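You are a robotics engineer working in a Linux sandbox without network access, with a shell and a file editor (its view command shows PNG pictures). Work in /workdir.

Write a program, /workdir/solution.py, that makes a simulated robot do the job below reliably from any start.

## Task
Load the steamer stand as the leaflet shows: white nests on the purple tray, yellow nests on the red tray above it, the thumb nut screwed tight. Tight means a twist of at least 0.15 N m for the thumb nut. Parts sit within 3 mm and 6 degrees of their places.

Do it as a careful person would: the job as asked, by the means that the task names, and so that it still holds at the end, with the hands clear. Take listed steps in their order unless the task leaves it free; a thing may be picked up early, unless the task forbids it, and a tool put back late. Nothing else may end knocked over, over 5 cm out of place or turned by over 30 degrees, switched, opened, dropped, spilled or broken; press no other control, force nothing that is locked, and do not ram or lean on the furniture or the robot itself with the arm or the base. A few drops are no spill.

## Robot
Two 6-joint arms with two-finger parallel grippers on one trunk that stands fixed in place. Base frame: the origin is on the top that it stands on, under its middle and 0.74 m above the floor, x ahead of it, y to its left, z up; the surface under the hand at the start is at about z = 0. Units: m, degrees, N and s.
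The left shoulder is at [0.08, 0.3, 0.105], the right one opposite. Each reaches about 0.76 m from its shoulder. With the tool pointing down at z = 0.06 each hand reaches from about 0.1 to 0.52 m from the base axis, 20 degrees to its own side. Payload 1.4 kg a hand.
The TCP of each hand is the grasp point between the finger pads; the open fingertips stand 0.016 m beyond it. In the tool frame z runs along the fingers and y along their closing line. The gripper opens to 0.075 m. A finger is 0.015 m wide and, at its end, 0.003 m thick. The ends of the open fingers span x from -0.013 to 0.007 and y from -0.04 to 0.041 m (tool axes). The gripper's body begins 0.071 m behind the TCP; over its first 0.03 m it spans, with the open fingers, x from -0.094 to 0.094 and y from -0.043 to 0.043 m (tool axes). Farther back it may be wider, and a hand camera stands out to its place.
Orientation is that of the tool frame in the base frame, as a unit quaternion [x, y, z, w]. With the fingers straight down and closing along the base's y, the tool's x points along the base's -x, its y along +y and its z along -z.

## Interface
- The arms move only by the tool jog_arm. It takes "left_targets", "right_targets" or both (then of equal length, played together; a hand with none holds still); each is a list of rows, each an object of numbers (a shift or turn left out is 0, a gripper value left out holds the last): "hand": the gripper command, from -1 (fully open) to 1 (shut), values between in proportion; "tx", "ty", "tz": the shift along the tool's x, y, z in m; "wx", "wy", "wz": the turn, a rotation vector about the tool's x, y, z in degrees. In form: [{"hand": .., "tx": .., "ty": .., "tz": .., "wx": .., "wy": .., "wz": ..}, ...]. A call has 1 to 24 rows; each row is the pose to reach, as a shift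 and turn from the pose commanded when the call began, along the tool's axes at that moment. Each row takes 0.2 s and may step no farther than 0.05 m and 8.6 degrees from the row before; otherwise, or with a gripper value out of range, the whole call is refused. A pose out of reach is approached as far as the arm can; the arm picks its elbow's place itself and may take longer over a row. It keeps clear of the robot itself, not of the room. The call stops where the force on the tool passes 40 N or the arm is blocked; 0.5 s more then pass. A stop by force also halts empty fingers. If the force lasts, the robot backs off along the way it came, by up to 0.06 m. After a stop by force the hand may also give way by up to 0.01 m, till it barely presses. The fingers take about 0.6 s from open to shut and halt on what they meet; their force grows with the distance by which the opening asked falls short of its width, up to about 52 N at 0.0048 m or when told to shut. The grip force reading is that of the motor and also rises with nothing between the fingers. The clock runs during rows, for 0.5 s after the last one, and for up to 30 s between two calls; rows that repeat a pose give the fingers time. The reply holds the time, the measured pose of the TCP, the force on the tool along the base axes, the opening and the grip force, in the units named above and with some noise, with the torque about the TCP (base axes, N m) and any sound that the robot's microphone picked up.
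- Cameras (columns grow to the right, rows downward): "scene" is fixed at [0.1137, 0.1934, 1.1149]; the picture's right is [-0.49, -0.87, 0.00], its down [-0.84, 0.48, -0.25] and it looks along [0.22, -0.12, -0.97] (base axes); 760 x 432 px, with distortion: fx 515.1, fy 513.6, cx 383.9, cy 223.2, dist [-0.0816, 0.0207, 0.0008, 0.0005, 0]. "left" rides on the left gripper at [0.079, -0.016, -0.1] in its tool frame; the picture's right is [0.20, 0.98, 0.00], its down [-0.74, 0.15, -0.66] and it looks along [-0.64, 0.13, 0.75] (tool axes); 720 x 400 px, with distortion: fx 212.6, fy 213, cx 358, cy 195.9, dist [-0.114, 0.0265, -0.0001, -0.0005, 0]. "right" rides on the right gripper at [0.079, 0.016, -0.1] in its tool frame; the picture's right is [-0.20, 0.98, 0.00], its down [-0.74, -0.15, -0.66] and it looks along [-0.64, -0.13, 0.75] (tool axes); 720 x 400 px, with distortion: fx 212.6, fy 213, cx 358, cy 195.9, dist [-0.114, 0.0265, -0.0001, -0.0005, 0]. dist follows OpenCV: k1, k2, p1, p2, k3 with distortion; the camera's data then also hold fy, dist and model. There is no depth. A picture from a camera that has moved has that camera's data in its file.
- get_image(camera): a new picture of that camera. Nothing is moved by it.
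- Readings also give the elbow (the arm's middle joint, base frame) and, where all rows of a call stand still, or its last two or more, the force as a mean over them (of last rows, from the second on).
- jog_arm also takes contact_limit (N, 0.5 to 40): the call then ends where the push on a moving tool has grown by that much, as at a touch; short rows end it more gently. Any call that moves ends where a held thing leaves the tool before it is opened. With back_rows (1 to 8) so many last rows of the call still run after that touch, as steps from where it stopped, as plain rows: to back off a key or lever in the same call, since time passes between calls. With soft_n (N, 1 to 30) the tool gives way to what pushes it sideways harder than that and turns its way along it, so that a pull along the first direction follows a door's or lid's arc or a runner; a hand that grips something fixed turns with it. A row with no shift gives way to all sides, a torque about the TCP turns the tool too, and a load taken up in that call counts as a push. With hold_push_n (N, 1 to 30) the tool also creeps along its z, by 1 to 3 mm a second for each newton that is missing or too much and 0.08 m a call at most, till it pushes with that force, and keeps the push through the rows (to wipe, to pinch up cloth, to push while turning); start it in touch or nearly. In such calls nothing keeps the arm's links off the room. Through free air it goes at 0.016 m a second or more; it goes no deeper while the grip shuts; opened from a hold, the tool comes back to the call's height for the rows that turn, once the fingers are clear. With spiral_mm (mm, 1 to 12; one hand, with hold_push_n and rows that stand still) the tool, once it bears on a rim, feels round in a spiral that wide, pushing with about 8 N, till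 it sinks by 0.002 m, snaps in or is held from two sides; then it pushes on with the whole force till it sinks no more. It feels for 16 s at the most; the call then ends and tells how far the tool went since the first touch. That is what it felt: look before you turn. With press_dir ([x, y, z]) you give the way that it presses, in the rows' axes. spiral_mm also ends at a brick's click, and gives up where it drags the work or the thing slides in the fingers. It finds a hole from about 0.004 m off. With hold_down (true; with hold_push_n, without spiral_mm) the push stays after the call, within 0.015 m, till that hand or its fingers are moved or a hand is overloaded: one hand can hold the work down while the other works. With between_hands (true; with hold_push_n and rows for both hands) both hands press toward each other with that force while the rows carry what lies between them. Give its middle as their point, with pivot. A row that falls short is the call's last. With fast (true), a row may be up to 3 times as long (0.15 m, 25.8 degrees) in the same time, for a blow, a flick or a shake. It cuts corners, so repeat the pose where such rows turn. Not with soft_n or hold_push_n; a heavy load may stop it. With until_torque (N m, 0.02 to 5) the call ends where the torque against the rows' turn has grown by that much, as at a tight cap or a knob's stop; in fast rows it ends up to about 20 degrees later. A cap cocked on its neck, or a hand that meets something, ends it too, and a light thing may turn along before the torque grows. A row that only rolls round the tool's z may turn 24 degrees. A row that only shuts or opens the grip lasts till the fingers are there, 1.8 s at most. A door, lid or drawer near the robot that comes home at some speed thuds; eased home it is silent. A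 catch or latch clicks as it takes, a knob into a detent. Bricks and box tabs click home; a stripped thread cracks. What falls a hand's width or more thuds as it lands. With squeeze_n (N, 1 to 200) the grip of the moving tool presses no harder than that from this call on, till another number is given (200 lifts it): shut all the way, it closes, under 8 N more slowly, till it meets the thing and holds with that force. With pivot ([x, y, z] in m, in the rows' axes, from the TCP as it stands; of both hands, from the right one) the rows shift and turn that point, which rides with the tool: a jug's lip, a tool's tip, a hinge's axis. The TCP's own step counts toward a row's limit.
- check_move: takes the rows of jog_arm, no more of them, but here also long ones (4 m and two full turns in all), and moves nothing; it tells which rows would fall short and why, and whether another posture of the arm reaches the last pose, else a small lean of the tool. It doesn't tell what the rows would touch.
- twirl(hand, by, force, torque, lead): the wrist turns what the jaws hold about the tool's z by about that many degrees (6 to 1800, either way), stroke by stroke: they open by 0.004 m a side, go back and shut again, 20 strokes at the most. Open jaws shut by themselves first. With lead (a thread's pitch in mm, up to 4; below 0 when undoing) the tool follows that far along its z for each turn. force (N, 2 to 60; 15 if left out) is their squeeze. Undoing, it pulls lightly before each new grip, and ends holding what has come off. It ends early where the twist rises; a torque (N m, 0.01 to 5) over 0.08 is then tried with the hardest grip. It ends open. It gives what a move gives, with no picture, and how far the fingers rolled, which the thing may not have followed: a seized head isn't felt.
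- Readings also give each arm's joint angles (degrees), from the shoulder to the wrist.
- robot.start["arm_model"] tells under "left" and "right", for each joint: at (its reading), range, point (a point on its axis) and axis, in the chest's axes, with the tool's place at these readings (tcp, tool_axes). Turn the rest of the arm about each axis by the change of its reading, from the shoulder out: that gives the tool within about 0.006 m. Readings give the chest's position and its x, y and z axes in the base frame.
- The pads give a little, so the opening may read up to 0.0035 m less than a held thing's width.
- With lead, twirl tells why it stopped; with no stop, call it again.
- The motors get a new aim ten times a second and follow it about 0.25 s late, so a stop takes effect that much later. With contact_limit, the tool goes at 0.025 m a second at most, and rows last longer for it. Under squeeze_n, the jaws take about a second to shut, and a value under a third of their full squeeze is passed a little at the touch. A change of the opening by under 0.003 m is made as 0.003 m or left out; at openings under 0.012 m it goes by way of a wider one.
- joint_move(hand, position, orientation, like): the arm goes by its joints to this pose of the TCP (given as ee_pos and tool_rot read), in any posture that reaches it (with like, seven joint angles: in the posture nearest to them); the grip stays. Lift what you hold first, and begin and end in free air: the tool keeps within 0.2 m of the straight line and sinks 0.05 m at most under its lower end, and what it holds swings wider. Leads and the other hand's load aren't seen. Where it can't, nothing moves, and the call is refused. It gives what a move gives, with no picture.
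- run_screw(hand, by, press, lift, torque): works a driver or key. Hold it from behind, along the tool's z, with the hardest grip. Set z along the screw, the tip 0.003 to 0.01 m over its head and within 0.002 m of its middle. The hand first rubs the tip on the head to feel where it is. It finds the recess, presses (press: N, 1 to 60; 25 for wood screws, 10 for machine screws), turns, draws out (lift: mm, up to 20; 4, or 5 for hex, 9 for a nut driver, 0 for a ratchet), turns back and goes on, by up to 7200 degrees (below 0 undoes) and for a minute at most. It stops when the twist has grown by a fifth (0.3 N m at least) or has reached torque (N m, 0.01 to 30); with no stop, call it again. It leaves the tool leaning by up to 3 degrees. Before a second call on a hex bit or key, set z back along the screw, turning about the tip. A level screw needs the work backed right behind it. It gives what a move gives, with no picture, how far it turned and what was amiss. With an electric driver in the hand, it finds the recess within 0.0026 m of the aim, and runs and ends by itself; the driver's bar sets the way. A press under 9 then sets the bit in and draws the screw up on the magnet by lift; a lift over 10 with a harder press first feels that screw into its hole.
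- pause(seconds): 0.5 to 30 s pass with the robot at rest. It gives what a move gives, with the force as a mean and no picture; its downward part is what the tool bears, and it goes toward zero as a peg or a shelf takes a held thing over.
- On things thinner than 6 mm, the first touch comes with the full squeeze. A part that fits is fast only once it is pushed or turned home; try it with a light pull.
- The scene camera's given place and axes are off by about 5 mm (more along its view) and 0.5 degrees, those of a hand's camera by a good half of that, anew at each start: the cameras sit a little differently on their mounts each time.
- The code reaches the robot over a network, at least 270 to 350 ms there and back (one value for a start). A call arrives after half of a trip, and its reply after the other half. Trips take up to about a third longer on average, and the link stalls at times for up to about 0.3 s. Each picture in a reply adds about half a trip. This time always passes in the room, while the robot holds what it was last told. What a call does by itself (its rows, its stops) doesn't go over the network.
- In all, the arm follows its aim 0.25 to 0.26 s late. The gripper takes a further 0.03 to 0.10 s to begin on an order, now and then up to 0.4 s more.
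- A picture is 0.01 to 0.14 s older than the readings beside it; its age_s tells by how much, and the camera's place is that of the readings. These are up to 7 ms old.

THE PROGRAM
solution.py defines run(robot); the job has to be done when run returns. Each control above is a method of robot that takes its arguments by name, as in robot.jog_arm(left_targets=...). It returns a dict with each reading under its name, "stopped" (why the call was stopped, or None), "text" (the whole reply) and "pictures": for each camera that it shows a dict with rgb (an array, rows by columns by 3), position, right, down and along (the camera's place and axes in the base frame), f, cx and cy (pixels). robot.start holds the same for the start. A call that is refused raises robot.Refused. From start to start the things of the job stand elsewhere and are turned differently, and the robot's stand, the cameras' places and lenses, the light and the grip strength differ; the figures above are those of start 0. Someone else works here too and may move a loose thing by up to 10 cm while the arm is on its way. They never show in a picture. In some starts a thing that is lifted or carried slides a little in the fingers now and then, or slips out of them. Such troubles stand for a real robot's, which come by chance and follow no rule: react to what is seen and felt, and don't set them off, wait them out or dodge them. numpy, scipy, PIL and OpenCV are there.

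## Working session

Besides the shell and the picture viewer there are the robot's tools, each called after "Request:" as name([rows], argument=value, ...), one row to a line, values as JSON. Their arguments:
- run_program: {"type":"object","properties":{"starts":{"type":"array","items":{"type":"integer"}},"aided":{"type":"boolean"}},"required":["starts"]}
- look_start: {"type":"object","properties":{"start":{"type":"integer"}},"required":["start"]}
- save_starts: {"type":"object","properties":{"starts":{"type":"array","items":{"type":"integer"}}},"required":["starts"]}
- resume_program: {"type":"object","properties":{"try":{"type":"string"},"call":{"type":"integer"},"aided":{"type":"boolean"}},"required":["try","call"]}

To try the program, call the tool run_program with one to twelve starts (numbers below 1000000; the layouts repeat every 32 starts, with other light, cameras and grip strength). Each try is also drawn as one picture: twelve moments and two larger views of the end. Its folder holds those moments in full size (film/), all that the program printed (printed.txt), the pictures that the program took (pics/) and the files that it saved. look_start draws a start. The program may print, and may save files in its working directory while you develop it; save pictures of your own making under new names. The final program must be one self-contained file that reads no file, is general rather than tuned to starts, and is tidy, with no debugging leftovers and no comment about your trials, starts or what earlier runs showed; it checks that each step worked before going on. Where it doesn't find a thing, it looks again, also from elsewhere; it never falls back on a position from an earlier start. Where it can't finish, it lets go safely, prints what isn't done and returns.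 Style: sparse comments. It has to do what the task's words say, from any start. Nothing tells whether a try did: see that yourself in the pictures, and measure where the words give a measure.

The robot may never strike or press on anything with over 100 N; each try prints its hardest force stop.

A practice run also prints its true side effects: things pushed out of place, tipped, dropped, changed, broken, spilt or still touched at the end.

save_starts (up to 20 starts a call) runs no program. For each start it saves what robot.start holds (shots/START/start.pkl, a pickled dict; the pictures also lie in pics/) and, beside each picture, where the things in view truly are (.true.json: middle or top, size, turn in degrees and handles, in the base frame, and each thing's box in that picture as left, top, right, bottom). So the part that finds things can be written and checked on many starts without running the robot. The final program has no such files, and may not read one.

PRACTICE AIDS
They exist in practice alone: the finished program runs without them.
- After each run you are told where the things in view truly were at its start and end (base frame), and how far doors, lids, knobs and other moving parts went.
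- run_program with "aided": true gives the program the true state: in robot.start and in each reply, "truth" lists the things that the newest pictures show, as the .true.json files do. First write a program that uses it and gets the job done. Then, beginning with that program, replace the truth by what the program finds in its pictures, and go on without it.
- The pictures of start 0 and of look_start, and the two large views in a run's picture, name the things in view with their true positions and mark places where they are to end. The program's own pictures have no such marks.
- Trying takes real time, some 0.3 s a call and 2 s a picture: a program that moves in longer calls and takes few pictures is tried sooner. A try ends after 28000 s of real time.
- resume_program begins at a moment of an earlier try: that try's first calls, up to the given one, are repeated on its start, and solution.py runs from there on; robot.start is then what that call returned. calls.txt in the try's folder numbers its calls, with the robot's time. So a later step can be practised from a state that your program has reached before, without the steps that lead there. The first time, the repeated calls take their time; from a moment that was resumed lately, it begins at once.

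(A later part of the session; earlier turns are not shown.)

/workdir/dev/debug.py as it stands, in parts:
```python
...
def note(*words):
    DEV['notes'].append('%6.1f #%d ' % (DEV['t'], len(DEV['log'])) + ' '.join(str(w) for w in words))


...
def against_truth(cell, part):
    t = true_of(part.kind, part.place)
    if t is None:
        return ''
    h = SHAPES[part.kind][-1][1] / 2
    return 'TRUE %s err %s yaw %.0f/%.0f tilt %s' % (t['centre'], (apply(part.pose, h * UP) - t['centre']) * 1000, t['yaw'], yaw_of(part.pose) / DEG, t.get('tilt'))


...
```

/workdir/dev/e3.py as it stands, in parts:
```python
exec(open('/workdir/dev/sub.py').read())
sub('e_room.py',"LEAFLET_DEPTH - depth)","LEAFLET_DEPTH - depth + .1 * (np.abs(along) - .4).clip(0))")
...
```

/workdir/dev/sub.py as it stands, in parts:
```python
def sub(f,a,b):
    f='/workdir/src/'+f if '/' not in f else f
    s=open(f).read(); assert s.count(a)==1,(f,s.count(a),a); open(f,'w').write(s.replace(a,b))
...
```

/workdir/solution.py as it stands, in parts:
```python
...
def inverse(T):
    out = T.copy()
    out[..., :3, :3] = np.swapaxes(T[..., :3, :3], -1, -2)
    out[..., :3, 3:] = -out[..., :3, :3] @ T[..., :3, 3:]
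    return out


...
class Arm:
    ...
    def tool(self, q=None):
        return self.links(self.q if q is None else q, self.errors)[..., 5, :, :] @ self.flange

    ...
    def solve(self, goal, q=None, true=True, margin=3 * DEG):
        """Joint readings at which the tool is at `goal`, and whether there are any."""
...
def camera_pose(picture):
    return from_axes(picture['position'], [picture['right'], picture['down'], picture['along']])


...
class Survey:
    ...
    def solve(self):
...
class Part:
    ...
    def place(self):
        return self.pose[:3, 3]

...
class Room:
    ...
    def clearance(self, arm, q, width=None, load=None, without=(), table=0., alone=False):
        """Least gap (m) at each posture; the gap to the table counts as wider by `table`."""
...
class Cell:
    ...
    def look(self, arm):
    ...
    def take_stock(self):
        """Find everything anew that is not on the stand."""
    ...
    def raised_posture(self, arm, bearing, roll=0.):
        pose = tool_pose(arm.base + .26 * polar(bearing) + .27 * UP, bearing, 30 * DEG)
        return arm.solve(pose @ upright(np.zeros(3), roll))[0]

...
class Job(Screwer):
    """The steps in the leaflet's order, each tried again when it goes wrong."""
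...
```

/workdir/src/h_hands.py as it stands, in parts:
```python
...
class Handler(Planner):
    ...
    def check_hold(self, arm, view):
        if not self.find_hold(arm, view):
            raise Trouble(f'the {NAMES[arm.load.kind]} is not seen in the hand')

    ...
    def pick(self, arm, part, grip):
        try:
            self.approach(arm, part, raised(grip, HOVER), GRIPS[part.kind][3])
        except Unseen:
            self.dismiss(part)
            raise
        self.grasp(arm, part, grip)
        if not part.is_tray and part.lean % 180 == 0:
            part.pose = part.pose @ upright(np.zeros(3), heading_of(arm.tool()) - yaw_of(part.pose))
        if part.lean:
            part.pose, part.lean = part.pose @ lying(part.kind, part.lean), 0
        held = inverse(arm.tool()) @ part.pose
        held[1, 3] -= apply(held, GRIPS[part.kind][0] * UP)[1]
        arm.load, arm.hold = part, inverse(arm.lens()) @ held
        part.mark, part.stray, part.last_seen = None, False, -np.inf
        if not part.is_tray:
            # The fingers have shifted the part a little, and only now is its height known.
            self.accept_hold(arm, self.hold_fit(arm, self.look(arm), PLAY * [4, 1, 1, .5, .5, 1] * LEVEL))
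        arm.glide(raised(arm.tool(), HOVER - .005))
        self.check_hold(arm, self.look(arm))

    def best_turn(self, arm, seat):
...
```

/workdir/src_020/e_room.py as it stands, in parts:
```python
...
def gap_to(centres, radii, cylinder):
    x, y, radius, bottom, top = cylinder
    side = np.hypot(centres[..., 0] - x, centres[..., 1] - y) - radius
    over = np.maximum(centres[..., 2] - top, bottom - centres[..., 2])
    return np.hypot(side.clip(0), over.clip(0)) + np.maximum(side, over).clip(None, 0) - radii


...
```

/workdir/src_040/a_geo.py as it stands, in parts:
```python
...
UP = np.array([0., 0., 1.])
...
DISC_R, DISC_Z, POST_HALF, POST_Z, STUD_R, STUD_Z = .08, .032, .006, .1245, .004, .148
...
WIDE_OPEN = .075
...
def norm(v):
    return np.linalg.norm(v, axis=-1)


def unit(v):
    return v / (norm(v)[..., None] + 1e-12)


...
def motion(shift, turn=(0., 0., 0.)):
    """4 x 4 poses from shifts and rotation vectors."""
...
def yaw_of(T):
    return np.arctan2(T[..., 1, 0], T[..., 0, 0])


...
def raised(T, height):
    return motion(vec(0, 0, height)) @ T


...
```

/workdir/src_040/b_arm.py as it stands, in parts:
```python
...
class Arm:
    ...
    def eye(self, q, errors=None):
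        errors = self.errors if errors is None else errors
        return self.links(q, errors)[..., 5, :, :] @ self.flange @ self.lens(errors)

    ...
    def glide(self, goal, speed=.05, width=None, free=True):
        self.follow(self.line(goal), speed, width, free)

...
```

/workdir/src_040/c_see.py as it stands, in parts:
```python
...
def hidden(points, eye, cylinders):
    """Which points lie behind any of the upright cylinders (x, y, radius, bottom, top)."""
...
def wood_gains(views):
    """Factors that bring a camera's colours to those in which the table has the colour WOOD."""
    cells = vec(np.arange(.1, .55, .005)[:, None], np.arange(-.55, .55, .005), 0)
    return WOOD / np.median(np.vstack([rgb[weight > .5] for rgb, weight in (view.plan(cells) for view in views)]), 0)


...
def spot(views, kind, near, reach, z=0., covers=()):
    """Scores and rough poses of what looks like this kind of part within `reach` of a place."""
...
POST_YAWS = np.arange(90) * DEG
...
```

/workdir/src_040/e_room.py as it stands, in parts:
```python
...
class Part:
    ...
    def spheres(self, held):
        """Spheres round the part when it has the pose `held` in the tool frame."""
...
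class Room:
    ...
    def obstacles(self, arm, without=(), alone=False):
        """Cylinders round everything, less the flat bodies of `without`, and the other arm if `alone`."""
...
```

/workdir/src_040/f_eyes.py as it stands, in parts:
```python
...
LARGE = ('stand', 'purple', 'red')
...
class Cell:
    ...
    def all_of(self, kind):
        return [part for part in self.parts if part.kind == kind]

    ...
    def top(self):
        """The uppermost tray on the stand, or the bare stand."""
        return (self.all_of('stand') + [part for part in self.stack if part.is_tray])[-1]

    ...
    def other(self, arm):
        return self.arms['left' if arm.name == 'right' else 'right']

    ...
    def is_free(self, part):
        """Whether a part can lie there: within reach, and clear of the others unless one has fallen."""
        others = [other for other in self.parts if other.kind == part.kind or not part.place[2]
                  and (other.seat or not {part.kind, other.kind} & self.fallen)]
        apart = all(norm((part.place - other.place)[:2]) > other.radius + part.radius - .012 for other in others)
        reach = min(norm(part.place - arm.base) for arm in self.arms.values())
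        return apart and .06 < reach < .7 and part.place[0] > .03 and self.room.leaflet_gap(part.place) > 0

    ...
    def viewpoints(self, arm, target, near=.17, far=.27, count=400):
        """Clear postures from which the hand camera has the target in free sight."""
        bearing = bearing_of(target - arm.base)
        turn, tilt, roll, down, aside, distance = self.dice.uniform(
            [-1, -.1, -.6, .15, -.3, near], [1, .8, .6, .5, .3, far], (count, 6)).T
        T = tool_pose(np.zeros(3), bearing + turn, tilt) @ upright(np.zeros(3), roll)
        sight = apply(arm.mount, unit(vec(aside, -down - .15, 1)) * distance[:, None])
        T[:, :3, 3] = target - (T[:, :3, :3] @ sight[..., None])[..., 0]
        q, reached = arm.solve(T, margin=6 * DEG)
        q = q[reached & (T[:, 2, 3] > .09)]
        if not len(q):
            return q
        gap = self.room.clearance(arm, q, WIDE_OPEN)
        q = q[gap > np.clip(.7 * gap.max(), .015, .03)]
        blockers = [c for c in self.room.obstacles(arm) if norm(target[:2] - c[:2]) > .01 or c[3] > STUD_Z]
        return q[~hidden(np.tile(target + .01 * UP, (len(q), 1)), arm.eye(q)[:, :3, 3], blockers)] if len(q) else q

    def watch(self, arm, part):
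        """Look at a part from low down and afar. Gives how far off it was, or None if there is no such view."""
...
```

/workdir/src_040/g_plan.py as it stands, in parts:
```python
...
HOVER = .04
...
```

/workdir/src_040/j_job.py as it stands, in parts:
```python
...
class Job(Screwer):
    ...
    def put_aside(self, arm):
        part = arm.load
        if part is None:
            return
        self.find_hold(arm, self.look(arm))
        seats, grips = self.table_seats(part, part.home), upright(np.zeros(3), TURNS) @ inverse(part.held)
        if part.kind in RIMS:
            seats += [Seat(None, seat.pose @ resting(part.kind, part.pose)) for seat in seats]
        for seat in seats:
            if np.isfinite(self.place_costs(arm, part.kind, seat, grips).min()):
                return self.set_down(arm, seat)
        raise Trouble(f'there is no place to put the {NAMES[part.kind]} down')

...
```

```bash
cd /workdir && ls dev | tr '\n' ' '; grep -n "^def spot" -B45 -A62 src/d_map.py src/c_see.py | cut -d- -f3- | cut -c1-150; sed -n 167,181p src/f_eyes.py
```

```text
a1.py a2.py a3.py a4.py a5.py a6.py a7.py a8.py a9.py b1.py b2.py b3.py b4.py b5.py b6.py b7.py b8.py base.py build.py c1.py c10.py c11.py c12.py c13.py c14.py c2.py c3.py c4.py c5.py c6.py c7.py c8.py c9.py cov.pkl debug.py e1.py e2.py e3.py end040.py fits_020_start0.pkl fits_020_start1.pkl fits_020_start10.pkl fits_020_start15.pkl fits_020_start2.pkl fits_020_start21.pkl fits_020_start4.pkl fits_020_start5.pkl fits_020_start6.pkl fits_020_start7.pkl fits_020_start8.pkl fits_020_start9.pkl h1.py h2.py h2_white,nut.pkl h2_yellow.pkl h3.py h4.py holds kin.py lib.py m1.png m2.png m3.png m4.png m5.png m6.png mont.py n.sh nut_020_start1.pkl nut_020_start10.pkl nut_020_start15.pkl nut_020_start2.pkl nut_020_start6.pkl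 nut_020_start7.pkl nut_020_start8.pkl nut_020_start9.pkl o1.txt ov.py papers.pkl pics.py r1.py replay.py score.py solution_038.py solution_040.py solution_043.py stocks.pkl strip.py sub.py t1.py t10.py t11.py t12.py t13.py t14.py t2.pkl t2.py t3.py t4.pkl t4.py t5.py t6.py t7.py t8.pkl t8.py t9.py tab.py trayfit0.py u1.py u2.py u3.py u4.py u5.py u6.py u7.py u8.py upics.py v1.py v2.py v3.py views.pkl vis0.py w1.pkl w1.py w2.py w3.py whites.py x1.py x10.py x11.py x12.py x13.py x14.py x15.py x16.py x2.py x3.py x4.py x5.py y1.py y2.py y3.py y4.pkl y4.py y5.py y6.py y7.py y8.py z1.py z2.py z3.py z4.py z5.py z6.py             J, shift = np.c_[((moved - pixels) * normal).sum(-1).T / 1e-5, np.ones(len(points))][use], shift[use]
            pull, step = np.r_[twist(inverse(pose) @ first), 0] * prior, np.zeros(7)
            for softness in np.array([2, 1, .5, .3, .3]) * span:
                trust = (1 + ((shift - J @ step) / softness) ** 2) ** -2. / .45 ** 2
                lhs, rhs = J.T * trust @ J, J.T * trust @ shift
                step = np.linalg.solve(lhs + np.diag(prior), rhs + pull)
            pose = pose @ motion(step[:3], step[3:6])
        blend = lhs[:6, 6] / (lhs[6, 6] + prior[6])
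        lhs, rhs = lhs[:6, :6] - np.outer(blend, lhs[6, :6]), rhs[:6] - blend * rhs[6]
        return Fit(pose, lhs, rhs - lhs @ step[:6], int((np.abs(shift - J @ step) < .7).sum()), int(sought.sum()))


def disc(radius, step, hole=-1.):
    reach = np.arange(-int(radius / step) - 1, int(radius / step) + 2) * step
    distance = np.hypot(reach[:, None], reach)
    within, beyond = (np.clip(depth / step + .5, 0, 1) for depth in (radius - distance, distance - hole))
    return (within * beyond).astype(np.float32)


def mean_under(kernel, image, valid):
    """Mean of the valid pixels under the kernel, and the share of them that is valid."""
    share, total = (cv2.filter2D(layer.astype(np.float32), -1, kernel / kernel.sum(), borderType=cv2.BORDER_CONSTANT)
                    for layer in (valid, image * valid))
    return total / np.maximum(share, 1e-3), share


def fused(views, cells, measure, covers=()):
    """The mean over the views of some measures of colour at each cell, and where any view shows it."""
    total, weights = 0, 1e-9
    for view in views:
        rgb, weight = view.plan(cells, covers)
        total, weights = total + np.array(measure(rgb)) * weight, weights + weight
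    return *(total / weights), weights > .02


def wood_gains(views):
    """Factors that bring a camera's colours to those in which the table has the colour WOOD."""
    cells = vec(np.arange(.1, .55, .005)[:, None], np.arange(-.55, .55, .005), 0)
    return WOOD / np.median(np.vstack([rgb[weight > .5] for rgb, weight in (view.plan(cells) for view in views)]), 0)


FACES = {'purple': (FLOOR_R, .007), 'red': (FLOOR_R, .007), 'stand': (DISC_R, DISC_Z),
         'white': (NEST_R, .012), 'yellow': (NEST_R, .012), 'nut': (NUT_R, .017)}


src/c_see.py:281:def spot(views, kind, near, reach, z=0., covers=()):
    """Scores and rough poses of what looks like this kind of part within `reach` of a place."""
    def measure(rgb):
        like = likeness(rgb, kind)
        other = np.maximum(like, likeness(rgb, 'white')) if kind in ('yellow', 'nut') else like
        return like, other, rgb[..., 1] / (rgb[..., 0] + 10)

    radius, height = FACES[kind]
    step = .002 if reach < .3 else .003
    x, y = np.array(near)[:2, None] + np.arange(-reach - radius - .03, reach + radius + .03, step)
    x = x[(x > -.1) & (x < .9)]
    covers = [cylinder for cylinder in covers if cylinder[4] > z + height + .005]
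    like, other, pale, valid = fused(views, vec(x[:, None], y, z + height), measure, covers)
    inside, share = mean_under(disc(radius - .002, step), like, valid)
    gap = .012 if len(views) > 1 else .004 + .008 * norm(views[0].pose[:2, 3] - near[:2]) / views[0].pose[2, 3]
    outside, seen = mean_under(disc(radius + gap + .012, step, radius + gap), other, valid)
    score = (inside - outside) * np.sqrt(np.minimum(share, 2 * seen).clip(0)) * (share > .35)
    score[np.hypot(x[:, None] - near[0], y - near[1]) > reach] = 0
    found = []
    while len(found) < 12 and score.max() > .2:
        i, j = np.unravel_index(score.argmax(), score.shape)
        found.append((float(score[i, j]), upright([x[i], y[j], z])))
        score[np.hypot(x[:, None] - x[i], y - y[j]) < 1.7 * radius] = 0
    if found and kind in ('purple', 'red'):
        dx, dy, yaw = grid(np.arange(-.016, .017, .002), np.arange(-.016, .017, .002), np.arange(0, 90, 3) * DEG)
        poses = upright(found[0][1][:3, 3] + vec(dx, dy, 0), yaw)
        rings = (pockets(np.eye(4))[:, None] + .0314 * polar(np.arange(16) * np.pi / 8)).reshape(-1, 3)
        ridge = mean_under(disc(.003, step), pale, valid)[0] - mean_under(disc(.012, step), pale, valid)[0]
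        cells = (apply(poses, rings)[..., 1::-1] - [y[0], x[0]]) / step
        return [(found[0][0], poses[sample(ridge * valid, cells).mean(1).argmax()])]
    return found


def open_side_vote(view, nest):
    """Above 0 where the end of a nest that the view shows, rough with noodles or plain, suits this pose of it."""
    up = unit(apply(inverse(nest), view.pose[:3, 3]))[2]
    across = np.linspace(-.014, .014, 15)
    face = sample(view.rgb[..., 1], view.pixels(apply(nest, vec(across[:, None], across, NEST_H * (up > 0)))))
    roughness = np.median(np.abs(face - blur(face, 2))) / (face.mean() + 10)
    return up * np.clip(np.log(roughness / .015 + 1e-3), -1, 1)


def attitude(views, kind, near, covers):
    """How a nest or the nut rests on the table near a place: the share of its outline found, its lean and its frame."""
    spread = np.array([.002, .002, .001, DEG, DEG, 10 * DEG])

    def trial(lean, yaw):
        shape = (kind, lean) if lean else kind
        pose = upright(np.median([view.snap(shape, upright(near, yaw), .03)[:3, 3] for view in views], 0), yaw)
        for spans in ((6, 4), (3, 2, 2)):
            fits = [view.fit(shape, pose, spread, spans, covers) for view in views]
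            change = np.mean([twist(inverse(pose) @ view.pose @ fit.pose) for view, fit in zip(views, fits)], 0)
            pose = pose @ upright(change[:3] * [1, 1, 0], change[5])
        share = sum(fit.found for fit in fits) / (20 + sum(fit.sought for fit in fits))
        vote = 0 if kind == 'nut' else np.mean([open_side_vote(view, pose @ lying(kind, lean)) for view in views])
        return share + .25 * vote - .05 * bool(lean), share, lean, pose

    trials = [trial(lean, yaw * DEG) for lean in (0, *RESTS[kind]) for yaw in range(0, 360, 20 if lean % 180 else 360)]
    note('ATTITUDE', kind, [(t[2], '%.2f %.2f' % t[:2], int(yaw_of(t[3]) / DEG)) for t in sorted(trials, key=lambda t: -t[0])[:6]])  #D
    return max(trials, key=lambda trial: trial[0])[1:]


POST_YAWS = np.arange(90) * DEG
    def scan(self, views, kinds=WANTED, former=()):
        """Add the likeliest finds in these views for the missing parts, which may still be at their former places."""
        for kind in self.missing(kinds):
            covers = [cylinder for part in self.parts for cylinder in part.cylinders()]
            spots = spot(views, kind, TABLE_MIDDLE, .8, 0., covers)
            if self.stack and kind in self.fallen & {'white', 'yellow'}:
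                spots += spot(views, kind, self.top().place, TRAY_R, self.top().place[2] + .007)
            finds = [(self.worth(kind, score, pose[:3, 3]), Part(kind, pose)) for score, pose in spots]
            finds += [(LEAST_SCORES.get(kind, .5) + .01, part) for part in former if part.kind == kind]
            for score, part in sorted(finds, key=lambda find: -find[0]):
                score > .33 and note('find', kind, '%.2f' % score, self.is_free(part), against_truth(self, part))  #D
                if score > LEAST_SCORES.get(kind, .35) and self.missing([kind]) and self.is_free(part):
                    part.stray = kind in self.fallen and all(norm(part.place - other.place) > .02 for other in former)
                    self.parts.append(part)
```

```bash
cd /workdir && grep -n "^def likeness" -A22 src/c_see.py; grep -n "def plan" -A16 src/c_see.py; cat > dev/stand1.py <<'E'
"""Offline: the first look-round of unaided runs, and the stand finds in it."""
import sys,glob,json,pickle,cv2,numpy as np,importlib.util,builtins
def load(path):
    spec=importlib.util.spec_from_file_location('sol',path); S=importlib.util.module_from_spec(spec); spec.loader.exec_module(S); return S
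class Fake:
    def __init__(s): s.start=pickle.load(open('shots/500/start.pkl','rb')); s.Refused=RuntimeError
    def get_image(s,camera):
        f=s.next; j=json.load(open(f[:-3]+'json')); j['rgb']=cv2.imread(f)[...,::-1].copy(); return {'pictures':{camera:j}}
def first_views(S,d,skip=0):
    r=Fake(); job=S.Job(r); views=[]
    for arm in job.arms.values(): arm.q=job.raised_posture(arm,arm.side*95*S.DEG)
    for arm in job.arms.values():
        mine=[]
        fs=[f for f in sorted(glob.glob(f'{d}/pics/*_{arm.name}.png'))[1:] if json.load(open(f[:-3]+'json'))['position'][2]>.33][skip:skip+6]
        for f,lo in zip(fs,arm.side*S.LOOKOUTS):
            r.next=f; arm.q=job.raised_posture(arm,*lo); mine.append(job.look(arm))
        ch=S.wood_gains(mine); arm.gains*=ch
        for v in mine: v.rgb*=ch
        views+=mine; arm.q=job.raised_posture(arm,arm.side*95*S.DEG)
    return job,views
if __name__=='__main__':
    S=load('solution.py')
    for d in sys.argv[1:]:
        job,views=first_views(S,d)
        print(d,[('%.2f'%s,p[:2,3].round(3).tolist()) for s,p in S.spot(views,'stand',S.TABLE_MIDDLE,.8)][:4])
E
python dev/stand1.py runs/043_start500 runs/040_start468
```

```text
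112:def likeness(rgb, kind):
113-    """For each pixel, from 0 to 1, how much its colour is that of this kind of part."""
114-    red, green, blue = np.moveaxis(rgb, -1, 0)
115-
116-    def over(value, level, soft):
117-        return np.clip((value - level) / soft + .5, 0, 1)
118-
119-    if kind in ('purple', 'red'):
120-        purple = over(blue - green, .3 * (red - green), 4)
121-        return over(red, 1.6 * green + 8, 8) * over(blue, green - 8, 4) * (purple if kind == 'purple' else 1 - purple)
122-    if kind == 'yellow':
123-        return over(green, 1.9 * blue + 8, 15) * over(green, .5 * red, 10)
124-    plain = over(green, .76 * red, 8) * over(1.12 * red + 4, green, 6)
125-    grey = over(blue / (red + 2), .74, .08) * plain
126-    if kind == 'nut':
127-        return np.maximum(grey * over(170, red, 50), plain * over(62, red, 20))
128-    return grey * over(red, 85 if kind == 'white' else 50, 30)
129-
130-
131-class Fit:
132-    """A part's pose in a camera's frame, with the equations (lhs @ twist = rhs) that its edges give."""
133-
134-    def __init__(self, pose, lhs, rhs, found, sought):
180:    def plan(self, cells, covers=()):
181-        """The colours at these points of a level plane, and how well each is seen."""
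182-        pixels, rays = self.pixels(cells), self.pose[:3, 3] - cells
183-        margin = sample(blur(self.clear.astype(np.float32), 3), pixels) ** 8
184-        weight = self.shows(pixels) * margin * (rays[..., 2] / norm(rays) ** 2) ** 2
185-        weight[weight > 0] *= ~hidden(cells[weight > 0], self.pose[:3, 3], covers)
186-        return sample(self.rgb, pixels), weight
187-
188-    def edge_shifts(self, image, pixels, tangent, normal, span):
189-        """How far along each normal the image rises most steeply, and how steeply."""
190-        offsets = np.arange(-span - 2, span + 2.01, .25)
191-        strip = pixels[:, None, None] + offsets[:, None, None] * normal[:, None, None]
192-        profile = sample(image, strip + np.array([-.8, 0, .8])[:, None] * tangent[:, None, None], cv2.INTER_CUBIC)
193-        slope = np.gradient(cv2.GaussianBlur(profile.mean(2), (13, 1), 2.2), .25, axis=1)
194-        if slope.ndim > 2:
195-            slope = norm(slope)
196-            slope -= 1.5 * np.percentile(slope, 20)
runs/043_start500 [('0.77', [0.32, 0.065]), ('0.59', [-0.046, -0.649]), ('0.30', [0.665, 0.125]), ('0.29', [0.611, 0.608])]
runs/040_start468 [('0.71', [0.323, 0.068]), ('0.54', [-0.064, -0.658]), ('0.28', [0.665, 0.122]), ('0.28', [0.851, -0.526])]
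```

```bash
cd /workdir && cat > dev/stand2.py <<'E'
import sys; sys.path.insert(0,'dev')
from stand1 import *
S=load('solution.py'); np.set_printoptions(precision=3,suppress=True,linewidth=150)
d='runs/043_start500'
job,views=first_views(S,d)
job.look_round=lambda:views
om=job.measure
def m(view,part,reach=.14):
    b=part.place.copy(); off=om(view,part,reach); print('  measure',view.arm.name,part.kind,b,'->',part.place,off and round(off,4)); return off
job.measure=m
job.take_stock()
for p in job.parts: print(p.kind,p.place)
arm=job.arms['left']
for n in ('067','073','076'):
    j=json.load(open(f'{d}/pics/{n}_left.json'))
    q=arm.solve(S.camera_pose(j)@S.inverse(arm.mount),None,False,-S.DEG)[0]
    print(n,q/S.DEG,'tool',arm.tool(q)[:3,3] if False else (S.camera_pose(j)@S.inverse(arm.mount))[:3,3],'gap',job.room.clearance(arm,q[None],S.WIDE_OPEN))
E
python dev/stand2.py; grep -n "def cylinders" -A16 src/*.py | cut -d- -f3-
```

```text
  measure right red [ 0.277 -0.226  0.   ] -> [ 0.264 -0.223 -0.   ] 0.023
  measure right red [ 0.264 -0.223 -0.   ] -> [ 0.252 -0.23  -0.   ] 0.0136
  measure left purple [0.251 0.369 0.   ] -> [0.251 0.379 0.   ] 0.0013
  measure left purple [0.251 0.379 0.   ] -> [0.251 0.375 0.   ] 0.0078
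  measure left purple [0.251 0.375 0.   ] -> [0.253 0.377 0.   ] 0.0026
  measure right red [ 0.252 -0.23  -0.   ] -> [ 0.252 -0.233 -0.   ] 0.0025
  measure right red [ 0.252 -0.233 -0.   ] -> [ 0.253 -0.234 -0.   ] 0.0013
  measure left purple [0.253 0.377 0.   ] -> [0.254 0.376 0.   ] 0.0007
  measure left purple [0.254 0.376 0.   ] -> [0.254 0.378 0.   ] 0.0007
  measure right red [ 0.253 -0.234 -0.   ] -> [ 0.253 -0.234  0.   ] 0.0002
  measure left stand [0.32  0.065 0.   ] -> [0.33  0.061 0.   ] 0.0112
  measure left stand [0.33  0.061 0.   ] -> [ 0.331  0.062 -0.   ] 0.0012
  measure right stand [ 0.331  0.062 -0.   ] -> [ 0.321  0.052 -0.   ] 0.0196
  measure right stand [ 0.321  0.052 -0.   ] -> [ 0.321  0.052 -0.   ] 0.0013
stand [ 0.321  0.052 -0.   ]
purple [0.254 0.37  0.   ]
red [ 0.256 -0.235  0.   ]
white [0.483 0.312 0.   ]
white [0.504 0.099 0.   ]
white [0.408 0.21  0.   ]
white [0.636 0.399 0.   ]
yellow [ 0.456 -0.228  0.   ]
yellow [ 0.501 -0.075  0.   ]
yellow [0.48  0.015 0.   ]
yellow [ 0.633 -0.297  0.   ]
nut [0.149 0.056 0.   ]
067 [-70.287 -18.06  126.921  69.235  54.403 -51.48 ] tool [0.182 0.437 0.103] gap [0.035]
073 [ 54.229  37.586  59.663  53.717  52.94  -57.044] tool [ 0.308 -0.165  0.131] gap [0.063]
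076 [ 69.806  18.041  90.77   29.281  86.215 -32.8  ] tool [ 0.24  -0.152  0.129] gap [0.056]
src/e_room.py:31:    def cylinders(self):
        x, y, z = self.place
        return [(x, y, radius, z, z + height) for radius, height in SHAPES[self.kind]]

    def spheres(self, held):
        """Spheres round the part when it has the pose `held` in the tool frame."""
        r = .007 if self.is_tray else .009
        count = int(self.radius * 500) + 4
        centres = (self.radius - r) * polar(np.arange(count) * 2 * np.pi / count) + r * UP
        if self.is_tray:
            centres = np.vstack([centres, centres[::3] * [.55, .55, 1]])
        return np.c_[apply(held, centres), np.full(len(centres), r)]


def signed_distance(mask):
    inside, outside = (cv2.distanceTransform(m.astype(np.uint8), cv2.DIST_L2, 3).clip(0, 200) for m in (mask, ~mask))
    return (outside - inside) * MAP_STEP
```

```bash
cd /workdir
cat > solution.py <<'E'
def run(robot):
    r = robot.get_image(camera='scene')
    print([(t.get('name'), t.get('middle'), t.get('turn')) for t in r['truth'] if 'stand' in str(t.get('name')) or 'tray' in str(t.get('name'))])
E
sed -n 40,200p src/e_room.py | grep -n "def \|^[A-Z]" 
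```

```text
6:def signed_distance(mask):
11:def looked_up(field, points):
17:def leaflet_feet(paper):
21:    def steps(yaw):
40:    def __init__(self, arms):
44:    def chart(self, views):
46:        def measure(rgb):
57:    def obstacles(self, arm, without=(), alone=False):
70:    def leaflet_gap(self, points):
80:    def clearance(self, arm, q, width=None, load=None, without=(), table=0., alone=False):
102:    def route(self, arm, goal, width):
109:        def judge(Q):
143:    def waypoints(self, arm, ends):
```

Request:
resume_program(try="043_start500", call=58, aided=true)

```text
start 500: the program ran to its end; ended at 139 s after 1 calls; force stops 0; side effects: none; picture: runs/045_start500/film.png
truly, at the start (base frame, m): steamer stand middle [0.326, 0.059, 0.074], turned -85.0 degrees; purple lined steaming tray middle [0.25, 0.375, 0.025], turned 89.0 degrees; white noodle nest middle [0.51, 0.111, 0.009], turned -146.0 degrees; white noodle nest middle [0.409, 0.218, 0.009], turned 8.0 degrees; white noodle nest middle [0.481, 0.323, 0.009], turned 142.0 degrees; white noodle nest middle [0.636, 0.414, 0.009], turned 84.0 degrees; red lined steaming tray middle [0.267, -0.23, 0.025], turned 159.0 degrees; yellow noodle nest middle [0.485, 0.025, 0.009], turned 92.0 degrees; yellow noodle nest middle [0.51, -0.063, 0.009], turned 127.0 degrees; yellow noodle nest middle [0.467, -0.217, 0.009], turned 151.0 degrees; yellow noodle nest middle [0.645, -0.282, 0.009], turned 9.0 degrees; thumb nut middle [0.151, 0.058, 0.012], turned 177.0 degrees; plunger cap middle [0.375, 0.51, 0.011], turned 90.0 degrees; stiff dough ball middle [0.265, 0.545, 0.023], turned 90.0 degrees; plunger peg middle [0.375, 0.585, 0.053], turned 90.0 degrees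; steamer leaflet middle [0.671, 0.09, 0.133], turned -91.0 degrees
truly, at the end (base frame, m): steamer stand middle [0.326, 0.059, 0.074], turned -85.0 degrees; purple lined steaming tray middle [0.25, 0.375, 0.025], turned 89.0 degrees; white noodle nest middle [0.51, 0.111, 0.009], turned -146.0 degrees; white noodle nest middle [0.409, 0.218, 0.009], turned 8.0 degrees; white noodle nest middle [0.481, 0.323, 0.009], turned 142.0 degrees; white noodle nest middle [0.636, 0.414, 0.009], turned 84.0 degrees; red lined steaming tray middle [0.267, -0.23, 0.025], turned 159.0 degrees; yellow noodle nest middle [0.485, 0.025, 0.009], turned 92.0 degrees; yellow noodle nest middle [0.51, -0.063, 0.009], turned 127.0 degrees; yellow noodle nest middle [0.467, -0.217, 0.009], turned 151.0 degrees; yellow noodle nest middle [0.645, -0.282, 0.009], turned 9.0 degrees
[('steamer stand', None, None), ('purple lined steaming tray', None, None), ('red lined steaming tray', None, None)]
```

Request:
resume_program(try="043_start500", call=59, aided=true)

```text
start 500: the program ran to its end; ended at 145 s after 1 calls; force stops 0; side effects: none; picture: runs/046_start500/film.png
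truly, at the start (base frame, m): steamer stand middle [0.326, 0.059, 0.074], turned -85.0 degrees; purple lined steaming tray middle [0.25, 0.375, 0.025], turned 89.0 degrees; white noodle nest middle [0.51, 0.111, 0.009], turned -146.0 degrees; white noodle nest middle [0.409, 0.218, 0.009], turned 8.0 degrees; white noodle nest middle [0.481, 0.323, 0.009], turned 142.0 degrees; white noodle nest middle [0.636, 0.414, 0.009], turned 84.0 degrees; red lined steaming tray middle [0.267, -0.23, 0.025], turned 159.0 degrees; yellow noodle nest middle [0.485, 0.025, 0.009], turned 92.0 degrees; yellow noodle nest middle [0.51, -0.063, 0.009], turned 127.0 degrees; yellow noodle nest middle [0.467, -0.217, 0.009], turned 151.0 degrees; yellow noodle nest middle [0.645, -0.282, 0.009], turned 9.0 degrees; thumb nut middle [0.151, 0.058, 0.012], turned 177.0 degrees; plunger cap middle [0.375, 0.51, 0.011], turned 90.0 degrees; stiff dough ball middle [0.265, 0.545, 0.023], turned 90.0 degrees; plunger peg middle [0.375, 0.585, 0.053], turned 90.0 degrees; steamer leaflet middle [0.671, 0.09, 0.133], turned -91.0 degrees
truly, at the end (base frame, m): steamer stand middle [0.296, 0.152, 0.074], turned -83.0 degrees; purple lined steaming tray middle [0.25, 0.375, 0.025], turned 89.0 degrees; white noodle nest middle [0.51, 0.111, 0.009], turned -146.0 degrees; white noodle nest middle [0.409, 0.218, 0.009], turned 8.0 degrees; white noodle nest middle [0.481, 0.323, 0.009], turned 142.0 degrees; white noodle nest middle [0.636, 0.414, 0.009], turned 84.0 degrees; red lined steaming tray middle [0.267, -0.23, 0.025], turned 159.0 degrees; yellow noodle nest middle [0.485, 0.025, 0.009], turned 92.0 degrees; yellow noodle nest middle [0.51, -0.063, 0.009], turned 127.0 degrees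; yellow noodle nest middle [0.467, -0.217, 0.009], turned 151.0 degrees; yellow noodle nest middle [0.645, -0.282, 0.009], turned 9.0 degrees; thumb nut middle [0.151, 0.058, 0.012], turned 177.0 degrees; steamer leaflet middle [0.671, 0.09, 0.133], turned -91.0 degrees
[('steamer stand', None, None), ('purple lined steaming tray', None, None), ('red lined steaming tray', None, None)]
```

```bash
cd /workdir && sed -n 78,200p src/e_room.py; grep -n "^SHAPES" -A3 src/*.py
```

```text
    def __init__(self, arms):
        self.arms, self.parts = arms, []
        self.clutter, self.leaflets = np.ones((len(MAP_X), len(MAP_Y)), np.float32), []

    def chart(self, views):
        """Note what is neither table nor part: standing leaflets, and clutter of unknown height."""
        def measure(rgb):
            red, green, blue = np.moveaxis(blur(rgb, .7) + 2, -1, 0)
            odd = np.hypot((green / red - .85) / .15, (blue / red - .63) / .18) + (red < 45)
            return odd.clip(0, 1), ((blue / red - .7) / .12).clip(0, 1) * ((blue - 70) / 50).clip(0, 1)

        covers = [(x, y, r + .02, 0, top) for part in self.parts for x, y, r, _, top in part.cylinders()]
        odd, paper, valid = fused(views, vec(MAP_X[:, None], MAP_Y, 0), measure, covers)
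        odd = cv2.morphologyEx((valid & (odd > .55)).astype(np.uint8), cv2.MORPH_OPEN, np.ones((3, 3)))
        self.clutter = signed_distance(cv2.morphologyEx(odd, cv2.MORPH_CLOSE, np.ones((11, 11))) > 0)
        self.leaflets = leaflet_feet(paper * valid)

    def obstacles(self, arm, without=(), alone=False):
        """Cylinders round everything, less the flat bodies of `without`, and the other arm if `alone`."""
        other = self.arms['left' if arm.name == 'right' else 'right']
        found = [c for part in self.parts if part is not arm.load for c in part.cylinders()[part in without:]]
        found += [(0, 0, .05, 0, 2), (*other.base[:2], .06, 0, .16)]
        if alone:
            return found
        centres, radii = other.spheres(other.q)
        big = radii > .02
        found += [(x, y, r + .015, z - r - .015, z + r + .015) for (x, y, z), r in zip(centres[big], radii[big])]
        x, y, z = other.tool()[:3, 3]
        return found + [(x, y, .07, z - .04, z + .08)]

    def leaflet_gap(self, points):
        """The gap to the leaflets, which lean back, and to the wall at their backs."""
        gap = np.ones(points.shape[:-1])
        for pose in self.leaflets:
            depth, along, height = np.moveaxis(apply(inverse(pose), points), -1, 0)
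            outside = vec(.33 * height - .94 * depth, np.abs(along) - LEAFLET_HALF - .005, height - .27)
            gap = np.minimum(gap, norm(outside.clip(0)) + outside.max(-1).clip(None, 0))
            gap = np.minimum(gap, LEAFLET_DEPTH - depth + .1 * (np.abs(along) - .4).clip(0))
        return gap

    def clearance(self, arm, q, width=None, load=None, without=(), table=0., alone=False):
        """Least gap (m) at each posture; the gap to the table counts as wider by `table`."""
        centres, radii = arm.spheres(q, width, load)
        height = centres[..., 2]
        gap = (height - radii + table).min(-1)
        low, high = centres.min(-2) - .1, centres.max(-2) + .1
        for cylinder in self.obstacles(arm, without, alone):
            x, y, radius, bottom, top = cylinder
            near = (low < [x + radius, y + radius, top]).all(-1) & (high > [x - radius, y - radius, bottom]).all(-1)
            if near.any():
                gap[near] = np.minimum(gap[near], gap_to(centres[near], radii, cylinder).min(-1))
        gap = np.minimum(gap, (self.leaflet_gap(centres) - radii).min(-1))
        clutter = np.maximum(looked_up(self.clutter, centres), height - .11) - radii
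        gap = np.minimum(gap, clutter[..., :-7].min(-1).clip(.009))
        # The arm refuses to come near itself going by its readings, and must not truly touch itself either.
        near = norm(centres[..., :-15, :2] - arm.base[:2]).min(-1) < .2
        if near.any():
            read = arm.own_gap(q[near], arm.hand(width)) - .005
            true = arm.own_gap(q[near], arm.hand(width, load), arm.errors) + .005
            gap[near] = np.minimum(gap[near], np.minimum(read, true))
        return gap

    def route(self, arm, goal, width):
        """Closely spaced joint values from the arm's posture to `goal` and the clearance along them, or None."""
        part = arm.load
        load = None if part is None else part.spheres(part.held)
        ends = np.array([arm.q, goal])
        nodes = np.vstack([ends, self.waypoints(arm, ends)])

        def judge(Q):
            gap = self.clearance(arm, Q, width, load, table=-.02 if part is None else 0)
            T = arm.tool(Q)
            strain = 1 + ((.035 - gap).clip(0) / .009) ** 2
            if part is not None:
                strain += (lean_of(T @ part.held) / (8 * DEG)) ** 2 + 8 * T[:, 2, 3]
            return gap, strain

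        gaps, strains = judge(nodes)
        least = min(.006, gaps[:2].min() - .002)
        keep = (gaps > max(least, .008)) | (np.arange(len(nodes)) < 2)
        nodes, strains = nodes[keep], strains[keep]
        span = (np.abs(nodes[:, None] - nodes) * [.4, .4, .3, .25, .2, .1]).max(-1)
        costs = span * np.minimum(strains[:, None], strains) + .03
        legs = {}
        for _ in range(250):
            stops = cheapest(costs)
            fresh = [leg for leg in zip(stops, stops[1:]) if leg not in legs]
            if not fresh:
                break
            for a, b in fresh:
                Q = np.linspace(nodes[a], nodes[b], 3 + int(span[a, b] / .006))
                gap, strain = judge(Q)
                legs[a, b], legs[b, a] = (Q, gap), (Q[::-1], gap[::-1])
                costs[a, b] = costs[b, a] = span[a, b] * strain.mean() + .03 if gap.min() > least else np.inf
        else:
            judged = [[(a, b) in legs for b in range(len(nodes))] for a in range(len(nodes))]
            stops = cheapest(np.where(judged, costs, np.inf))
        if not stops:
            return None
        path, gap = (np.concatenate([legs[leg][i][:-1] for leg in zip(stops, stops[1:])]) for i in (0, 1))
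        gap[np.cumsum([0] + [len(legs[leg][1]) - 1 for leg in zip(stops, stops[1:-1])])] *= .4
        return np.vstack([path, goal]), np.r_[gap, 0]

    def waypoints(self, arm, ends):
        """Postures above, behind and between the two ends of a route."""
        T = arm.tool(ends)
        headings = heading_of(T)
        tilts = np.arctan2((T[:, :3, 2] * polar(headings)).sum(1), -T[:, 2, 2])
        out = T[:, :3, 3] * [1, 1, 0] - arm.base
        bearings = bearing_of(out)
        rolls = wrap(headings - bearings)
        end, lift, back, more = grid([0, 1], [.03, .07, .13], [0, .07], [0, 15 * DEG])
        above = tool_pose(T[end, :3, 3] + lift[:, None] * UP - back[:, None] * unit(out[end]),
                          headings[end], tilts[end] + more)
        share, reach, height, aside = np.random.default_rng(0).uniform(
            [-.2, .16, .07, -.25], [1.2, .5, .27, .25], (150, 4)).T
        bearing, part = np.interp(share, [0, 1], bearings) + aside, share.clip(0, 1)
        tilt = np.interp(part, [0, 1], tilts)
        if arm.load is None or not arm.load.is_tray:
            tilt = np.maximum(tilt, (height - .15) * 3 + (reach - .3).clip(0) * 1.8)
        between = tool_pose(arm.base + reach[:, None] * polar(bearing) + height[:, None] * UP,
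                            bearing + np.interp(part, [0, 1], rolls) * (np.arange(150) % 3 > 0), tilt)
src/e_room.py:6:SHAPES = {'stand': [(DISC_R, DISC_Z), (.0085, .128), (STUD_R, STUD_Z)], 'nut': [(NUT_R, NUT_H)],
src/e_room.py-7-          **dict.fromkeys(('purple', 'red'), [(TRAY_R, RIM_Z), (HUB_R, TRAY_H)]),
src/e_room.py-8-          **dict.fromkeys(('white', 'yellow'), [(NEST_R, NEST_H)])}
src/e_room.py-9-LEAFLET_HALF, LEAFLET_DEPTH = .21, .2
```

```bash
cd /workdir && cp dev/solution_043.py solution.py
grep -n "def study_stand" -A42 src/*.py | cut -d- -f3- | grep -v "#D$"; grep -n "^def gap_to" -A7 src/*.py | cut -d- -f3-; grep -n "^DISC_R\|^TRAY_R\|DISC_R, DISC_Z.* =\|^STUD" src/*.py; cat dev/x16.py | head -30; grep -n "viewpoints(" src/*.py | cut -c1-170
```

```text
src/h_hands.py:272:    def study_stand(self, arm):
        """Measure the stand from several sides: the turn of its square post, or the nests on its top tray."""
        stand, sides, votes = self.top(), [], []
        stand.mark = None
        if stand.is_tray:
            return self.inspect(arm, [part for part in self.stack if part.seat.base is stand and part.kind != 'nut'])
        self.park(self.other(arm))
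        for _ in range(6):
            view = self.look_from_new_side(arm, stand.place + .05 * UP, sides, -1)
            off = view and self.measure(view, stand)
            if off is None:
                continue
            if off > .008:
                sides, votes = [], []
            sides.append(bearing_of(view.pose[:3, 3] - stand.place))
            votes.append(post_votes(view, stand.place))
            if len(votes) == 3:
                stand.square = POST_YAWS[sum(votes).argmax()] - yaw_of(stand.pose)
                return
        raise Unseen('the stand is not to be seen')

    def seat_tray(self, arm, seat):
        tray = arm.load
        turn = self.best_turn(arm, seat)

        def goal(height, yaw=0., aside=np.zeros(3)):
            seated = seat.pose @ turn @ upright(np.zeros(3), yaw) @ inverse(tray.held)
            return motion(aside) @ raised(seated, height - seat.height)

        def sinks_to(height, yaw=0.):
            arm.glide(goal(height, yaw), .03, free=False)
            self.check_hold(arm, self.look(arm))
            return tray.place[2] < height + .004

        def turned():
            return wrap(yaw_of(tray.pose) - yaw_of(seat.pose @ turn))

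        def turn_to(yaw):
            sinks_to(POST_Z - .018, yaw)
            return turned()
src/a_geo.py:155:def gap_to(centres, radii, cylinder):
    x, y, radius, bottom, top = cylinder
    side = np.hypot(centres[..., 0] - x, centres[..., 1] - y) - radius
    over = np.maximum(centres[..., 2] - top, bottom - centres[..., 2])
    return np.hypot(side.clip(0), over.clip(0)) + np.maximum(side, over).clip(None, 0) - radii


def grid(*axes):
src/a_geo.py:17:TRAY_R, TRAY_H, RIM_Z, FLOOR_R, FLOOR_Z, HUB_R = .098, .05, .0135, .094, .005, .0135
src/a_geo.py:19:DISC_R, DISC_Z, POST_HALF, POST_Z, STUD_R, STUD_Z = .08, .032, .006, .1245, .004, .148
_check, _middle = Job.check_tier, middle_of_play


def messy(self, arm, kind):
    global middle_of_play
    top = self.top()
    if top.is_tray and not hasattr(top, 'messed'):
        top.messed = True
        _check(self, arm, kind)
        centred, way = top.centred, self.dice.choice([-6, 6, -3, 3]) * DEG
        middle_of_play = lambda turn_to, yaw: way
        try:
            self.square_up(top)
        finally:
            middle_of_play, top.centred = _middle, centred
        note('MESSED', way / DEG)
    _check(self, arm, kind)


Job.check_tier = messy
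src/f_eyes.py:221:                q = self.viewpoints(arm, arm.base + reach * polar(arm.side * bearing * DEG), .25, .35)
src/f_eyes.py:263:    def viewpoints(self, arm, target, near=.17, far=.27, count=400):
src/f_eyes.py:283:            q = self.viewpoints(arm, part.place + .02 * UP, .26, .42)
src/f_eyes.py:300:                q = self.viewpoints(arm, tray.place)
src/h_hands.py:265:        q = self.viewpoints(arm, target, .15, .24)
```

```bash
cd /workdir && sed -n 236,272p src/h_hands.py | grep -v "#D$"; sed -n 200,215p src/e_room.py; grep -n "def spheres" -A22 src/b_arm.py | cut -d- -f2-
```

```text
        if not (fit.good(.58, 38) and off < .0027 or fit.good(.7, 50) and off > .0035):
            return False
        if off > .003:
            print(f'a {NAMES[nest.kind]} is out of its ring')
            self.stack.remove(nest)
            nest.pose, nest.seat, nest.stray = seen, None, True
        return True

    def inspect(self, arm, nests, least=2):
        """Look down on the top tray, at least so many times, until each of these nests has been made out."""
        tray, sides = self.top(), []
        self.park(self.other(arm))
        for turn in range(10):
            if len(sides) >= least and not nests:
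                return
            target = nests[turn % len(nests)] if nests and (sides or not least) else tray
            view = self.look_from_new_side(arm, target.place + SHAPES[target.kind][-1][1] * UP, sides, 8)
            if view and self.measure(view, tray) is not None:
                sides.append(bearing_of(view.pose[:3, 3] - tray.place))
                nests = [nest for nest in nests if not self.settled(view, nest)]
        if not sides:
            raise Unseen(f'the {NAMES[tray.kind]} is not to be seen')
        for nest in nests:
            print(f'a {NAMES[nest.kind]} does not show in its ring')
            self.lose(nest)

    def look_from_new_side(self, arm, target, sides, steepness):
        """A close view from a bearing that differs from `sides`, the steeper the higher `steepness` is."""
        q = self.viewpoints(arm, target, .15, .24)
        if len(q):
            rays = unit(arm.eye(q)[:, :3, 3] - target)
            new = np.abs(wrap(bearing_of(rays)[:, None] - np.array(sides), np.pi / 2)).min(1, initial=25 * DEG)
            merit = new / (25 * DEG) - .3 * np.abs(q - arm.q).max(1) + steepness * rays[:, 2]
            return self.look_from(arm, q[merit.argmax()])

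    def study_stand(self, arm):
                            bearing + np.interp(part, [0, 1], rolls) * (np.arange(150) % 3 > 0), tilt)
        q, reached = arm.solve(np.vstack([above, between]))
        return q[reached][:90]


def cheapest(costs):
    """The cheapest chain of nodes from the first to the second, or an empty list."""
    total, before = costs[0].copy(), np.zeros(len(costs), int)
    total[0] = 0
    for _ in range(5):
        through = total[:, None] + costs
        better = through.min(0) < total
        before, total = np.where(better, through.argmin(0), before), np.minimum(through.min(0), total)
    stops = [1] if np.isfinite(total[1]) else []
    while stops and stops[0] != 0:
        stops.insert(0, int(before[stops[0]]))
137:    def spheres(self, q, width=None, load=None):
        """Centres and radii of spheres round the hand, its load and the arm."""
        links = self.links(q, self.errors)
        hand = self.hand(width, load)
        at, _ = self.joints(links)
        share = np.linspace(0, 1, 7)[:, None]
        limbs = [at[..., i:i + 1, :] * (1 - share) + at[..., i + 1:i + 2, :] * share for i in (2, 1)]
        centres = [apply(links[..., 5, :, :] @ self.flange, hand[:, :3]), at[..., 4:5, :]] + limbs
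        return np.concatenate(centres, -2), np.r_[hand[:, 3], [.04] * 15]

    def call(self, control, **arguments):
        try:
            reply = getattr(self.robot, control)(**arguments)
            self.reply = reply  #D
        except self.robot.Refused as refusal:
            raise Trouble(f'the {self.name} arm refused: {refusal}') from None
        read = motion(reply[self.name + '_ee_pos'], Rotation.from_quat(reply[self.name + '_tool_rot']).as_rotvec())
        self.q = self.solve(read, np.array(reply[self.name + '_joint angles'])[JOINTS] * DEG, False, -DEG)[0]
        self.width = reply[self.name + '_width']
        return reply

    def find_aim(self):
        """Rows count from the commanded pose, which only a joint move sets outright."""
```

```bash
cd /workdir && python - <<'E'
exec(open('dev/sub.py').read())
def rep(p,a,b):
    s=open(p).read(); assert s.count(a)==1,(p,a,s.count(a)); open(p,'w').write(s.replace(a,b))
rep('src/e_room.py','''    def route(self, arm, goal, width):
''','''    def berth(self, arm, q, width):
        """Least gap at each posture to where the tall post may be, as long as the stand is bare and easily shifted."""
        stands = [part for part in self.parts if part.kind == 'stand']
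        if not stands or any(part.seat for part in self.parts):
            return np.ones(len(q))
        return gap_to(*arm.spheres(q, width), (*stands[0].place[:2], .11, 0, STUD_Z)).min(-1)

    def route(self, arm, goal, width):
''')
rep('src/e_room.py','''            if part is not None:
                strain += (lean_of''','''            if part is None:
                strain += ((.025 - self.berth(arm, Q, width)).clip(0, .035) / .009) ** 2
            else:
                strain += (lean_of''')
rep('src/f_eyes.py','''        blockers = [c for c in self.room.obstacles(arm) if norm(target[:2] - c[:2]) > .01 or c[3] > STUD_Z]
        return q[~hidden(np.tile(target + .01 * UP, (len(q), 1)), arm.eye(q)[:, :3, 3], blockers)] if len(q) else q
''','''        if not len(q):
            return q
        blockers = [c for c in self.room.obstacles(arm) if norm(target[:2] - c[:2]) > .01 or c[3] > STUD_Z]
        sighted = ~hidden(np.tile(target + .01 * UP, (len(q), 1)), arm.eye(q)[:, :3, 3], blockers)
        safe = sighted & (self.room.berth(arm, q, WIDE_OPEN) > .012)
        note('viewpoints', sighted.sum(), safe.sum())  #D
        return q[safe if safe.any() else sighted]
''')
rep('src/f_eyes.py','''        apart = all(norm((part.place - other.place)[:2]) > other.radius + part.radius - .012 for other in others)
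''','''        apart = all(norm((part.place - other.place)[:2]) > other.radius + part.radius
                    - (.06 if part.kind in LARGE and other.kind in LARGE else .012) for other in others)
''')
rep('src/h_hands.py','''        arm.glide(raised(arm.tool(), HOVER - .005))
        self.check_hold(arm, self.look(arm))
''','''        away = (part.place - self.top().place) * [1, 1, 0]
        under = DISC_R + part.radius + .003 - norm(away)
        if under > 0 and part.place[2] < DISC_Z / 2:
            # Lifted from under the stand's disc, it would tip the stand.
            arm.glide(motion(under * unit(away) + .003 * UP) @ arm.tool(), .03, free=False)
        arm.glide(raised(arm.tool(), HOVER - .005))
        self.check_hold(arm, self.look(arm))
''')
rep('src/h_hands.py','''                stand.square = POST_YAWS[sum(votes).argmax()] - yaw_of(stand.pose)
''','''                stand.square = POST_YAWS[sum(votes).argmax()] - yaw_of(stand.pose)
                note('SQUARE', sum(votes).argmax(), [v.argmax() for v in votes], against_truth(self, stand))  #D
''')
E
python dev/build.py final && cat > dev/stand3.py <<'E'
import sys; sys.path.insert(0,'dev')
from stand1 import *
S=load('solution.py'); np.set_printoptions(precision=2,suppress=True,linewidth=150)
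for d in sys.argv[1:]:
    job,views=first_views(S,d); job.look_round=lambda:views; job.take_stock(); st=job.top(); print(d,st.place)
    for arm in job.arms.values():
        out=[]
        for name,t,a,b in (('study',st.place+.05*S.UP,.15,.24),('watch',st.place+.02*S.UP,.26,.42),('purple',job.all_of('purple')[0].place,.17,.27),('red',job.all_of('red')[0].place,.17,.27)):
            B=job.room.berth; job.room.berth=lambda a,q,w:np.ones(len(q)); q=job.viewpoints(arm,t,a,b); job.room.berth=B
            if not len(q): out.append(f'{name} 0'); continue
            ok=B(arm,q,S.WIDE_OPEN)>.012; el=np.degrees(np.arcsin(S.unit(arm.eye(q)[:,:3,3]-t)[:,2]))
            out.append(f'{name} {ok.sum()}/{len(q)} el {el.min():.0f}->{el[ok].min() if ok.any() else -1:.0f}')
        print('  ',arm.name,' | '.join(out))
E
python dev/stand3.py runs/043_start500 runs/041_start476 runs/041_start482 runs/040_start469 runs/040_start465 runs/043_start484
```

```text
runs/043_start500 [ 0.32  0.05 -0.  ]
   left study 1/60 el 22->55 | watch 83/124 el 23->23 | purple 164/164 el 27->27 | red 51/63 el 27->28
   right study 4/51 el 21->41 | watch 75/113 el 24->24 | purple 0/1 el 26->-1 | red 188/189 el 30->30
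runs/041_start476 [ 0.33 -0.25  0.  ]
   left study 0/23 el 23->-1 | watch 44/60 el 20->20 | purple 148/148 el 39->39 | red 0
   right study 5/73 el 23->42 | watch 39/77 el 27->29 | purple 156/174 el 28->33 | red 216/224 el 30->30
runs/041_start482 [ 0.17 -0.01 -0.  ]
   left study 2/47 el 26->56 | watch 63/87 el 24->24 | purple 220/225 el 28->31 | red 3/5 el 28->28
   right study 3/43 el 25->42 | watch 38/67 el 25->25 | purple 21/38 el 27->28 | red 142/143 el 34->34
runs/040_start469 [ 0.22 -0.19 -0.  ]
   left study 0/31 el 23->-1 | watch 50/69 el 20->20 | purple 180/180 el 39->39 | red 0
   right study 3/43 el 34->42 | watch 0/5 el 45->-1 | purple 57/140 el 28->33 | red 155/159 el 31->36
runs/040_start465 [ 0.26  0.22 -0.  ]
   left study 3/63 el 33->56 | watch 30/50 el 36->39 | purple 144/157 el 34->39 | red 129/153 el 32->35
   right study 2/22 el 25->41 | watch 50/73 el 24->24 | purple 0 | red 181/182 el 29->29
runs/043_start484 [ 0.36  0.08 -0.  ]
   left study 1/55 el 24->57 | watch 89/131 el 24->25 | purple 187/203 el 27->27 | red 36/40 el 37->38
   right study 3/43 el 25->41 | watch 71/110 el 24->24 | purple 0 | red 110/110 el 34->34
```

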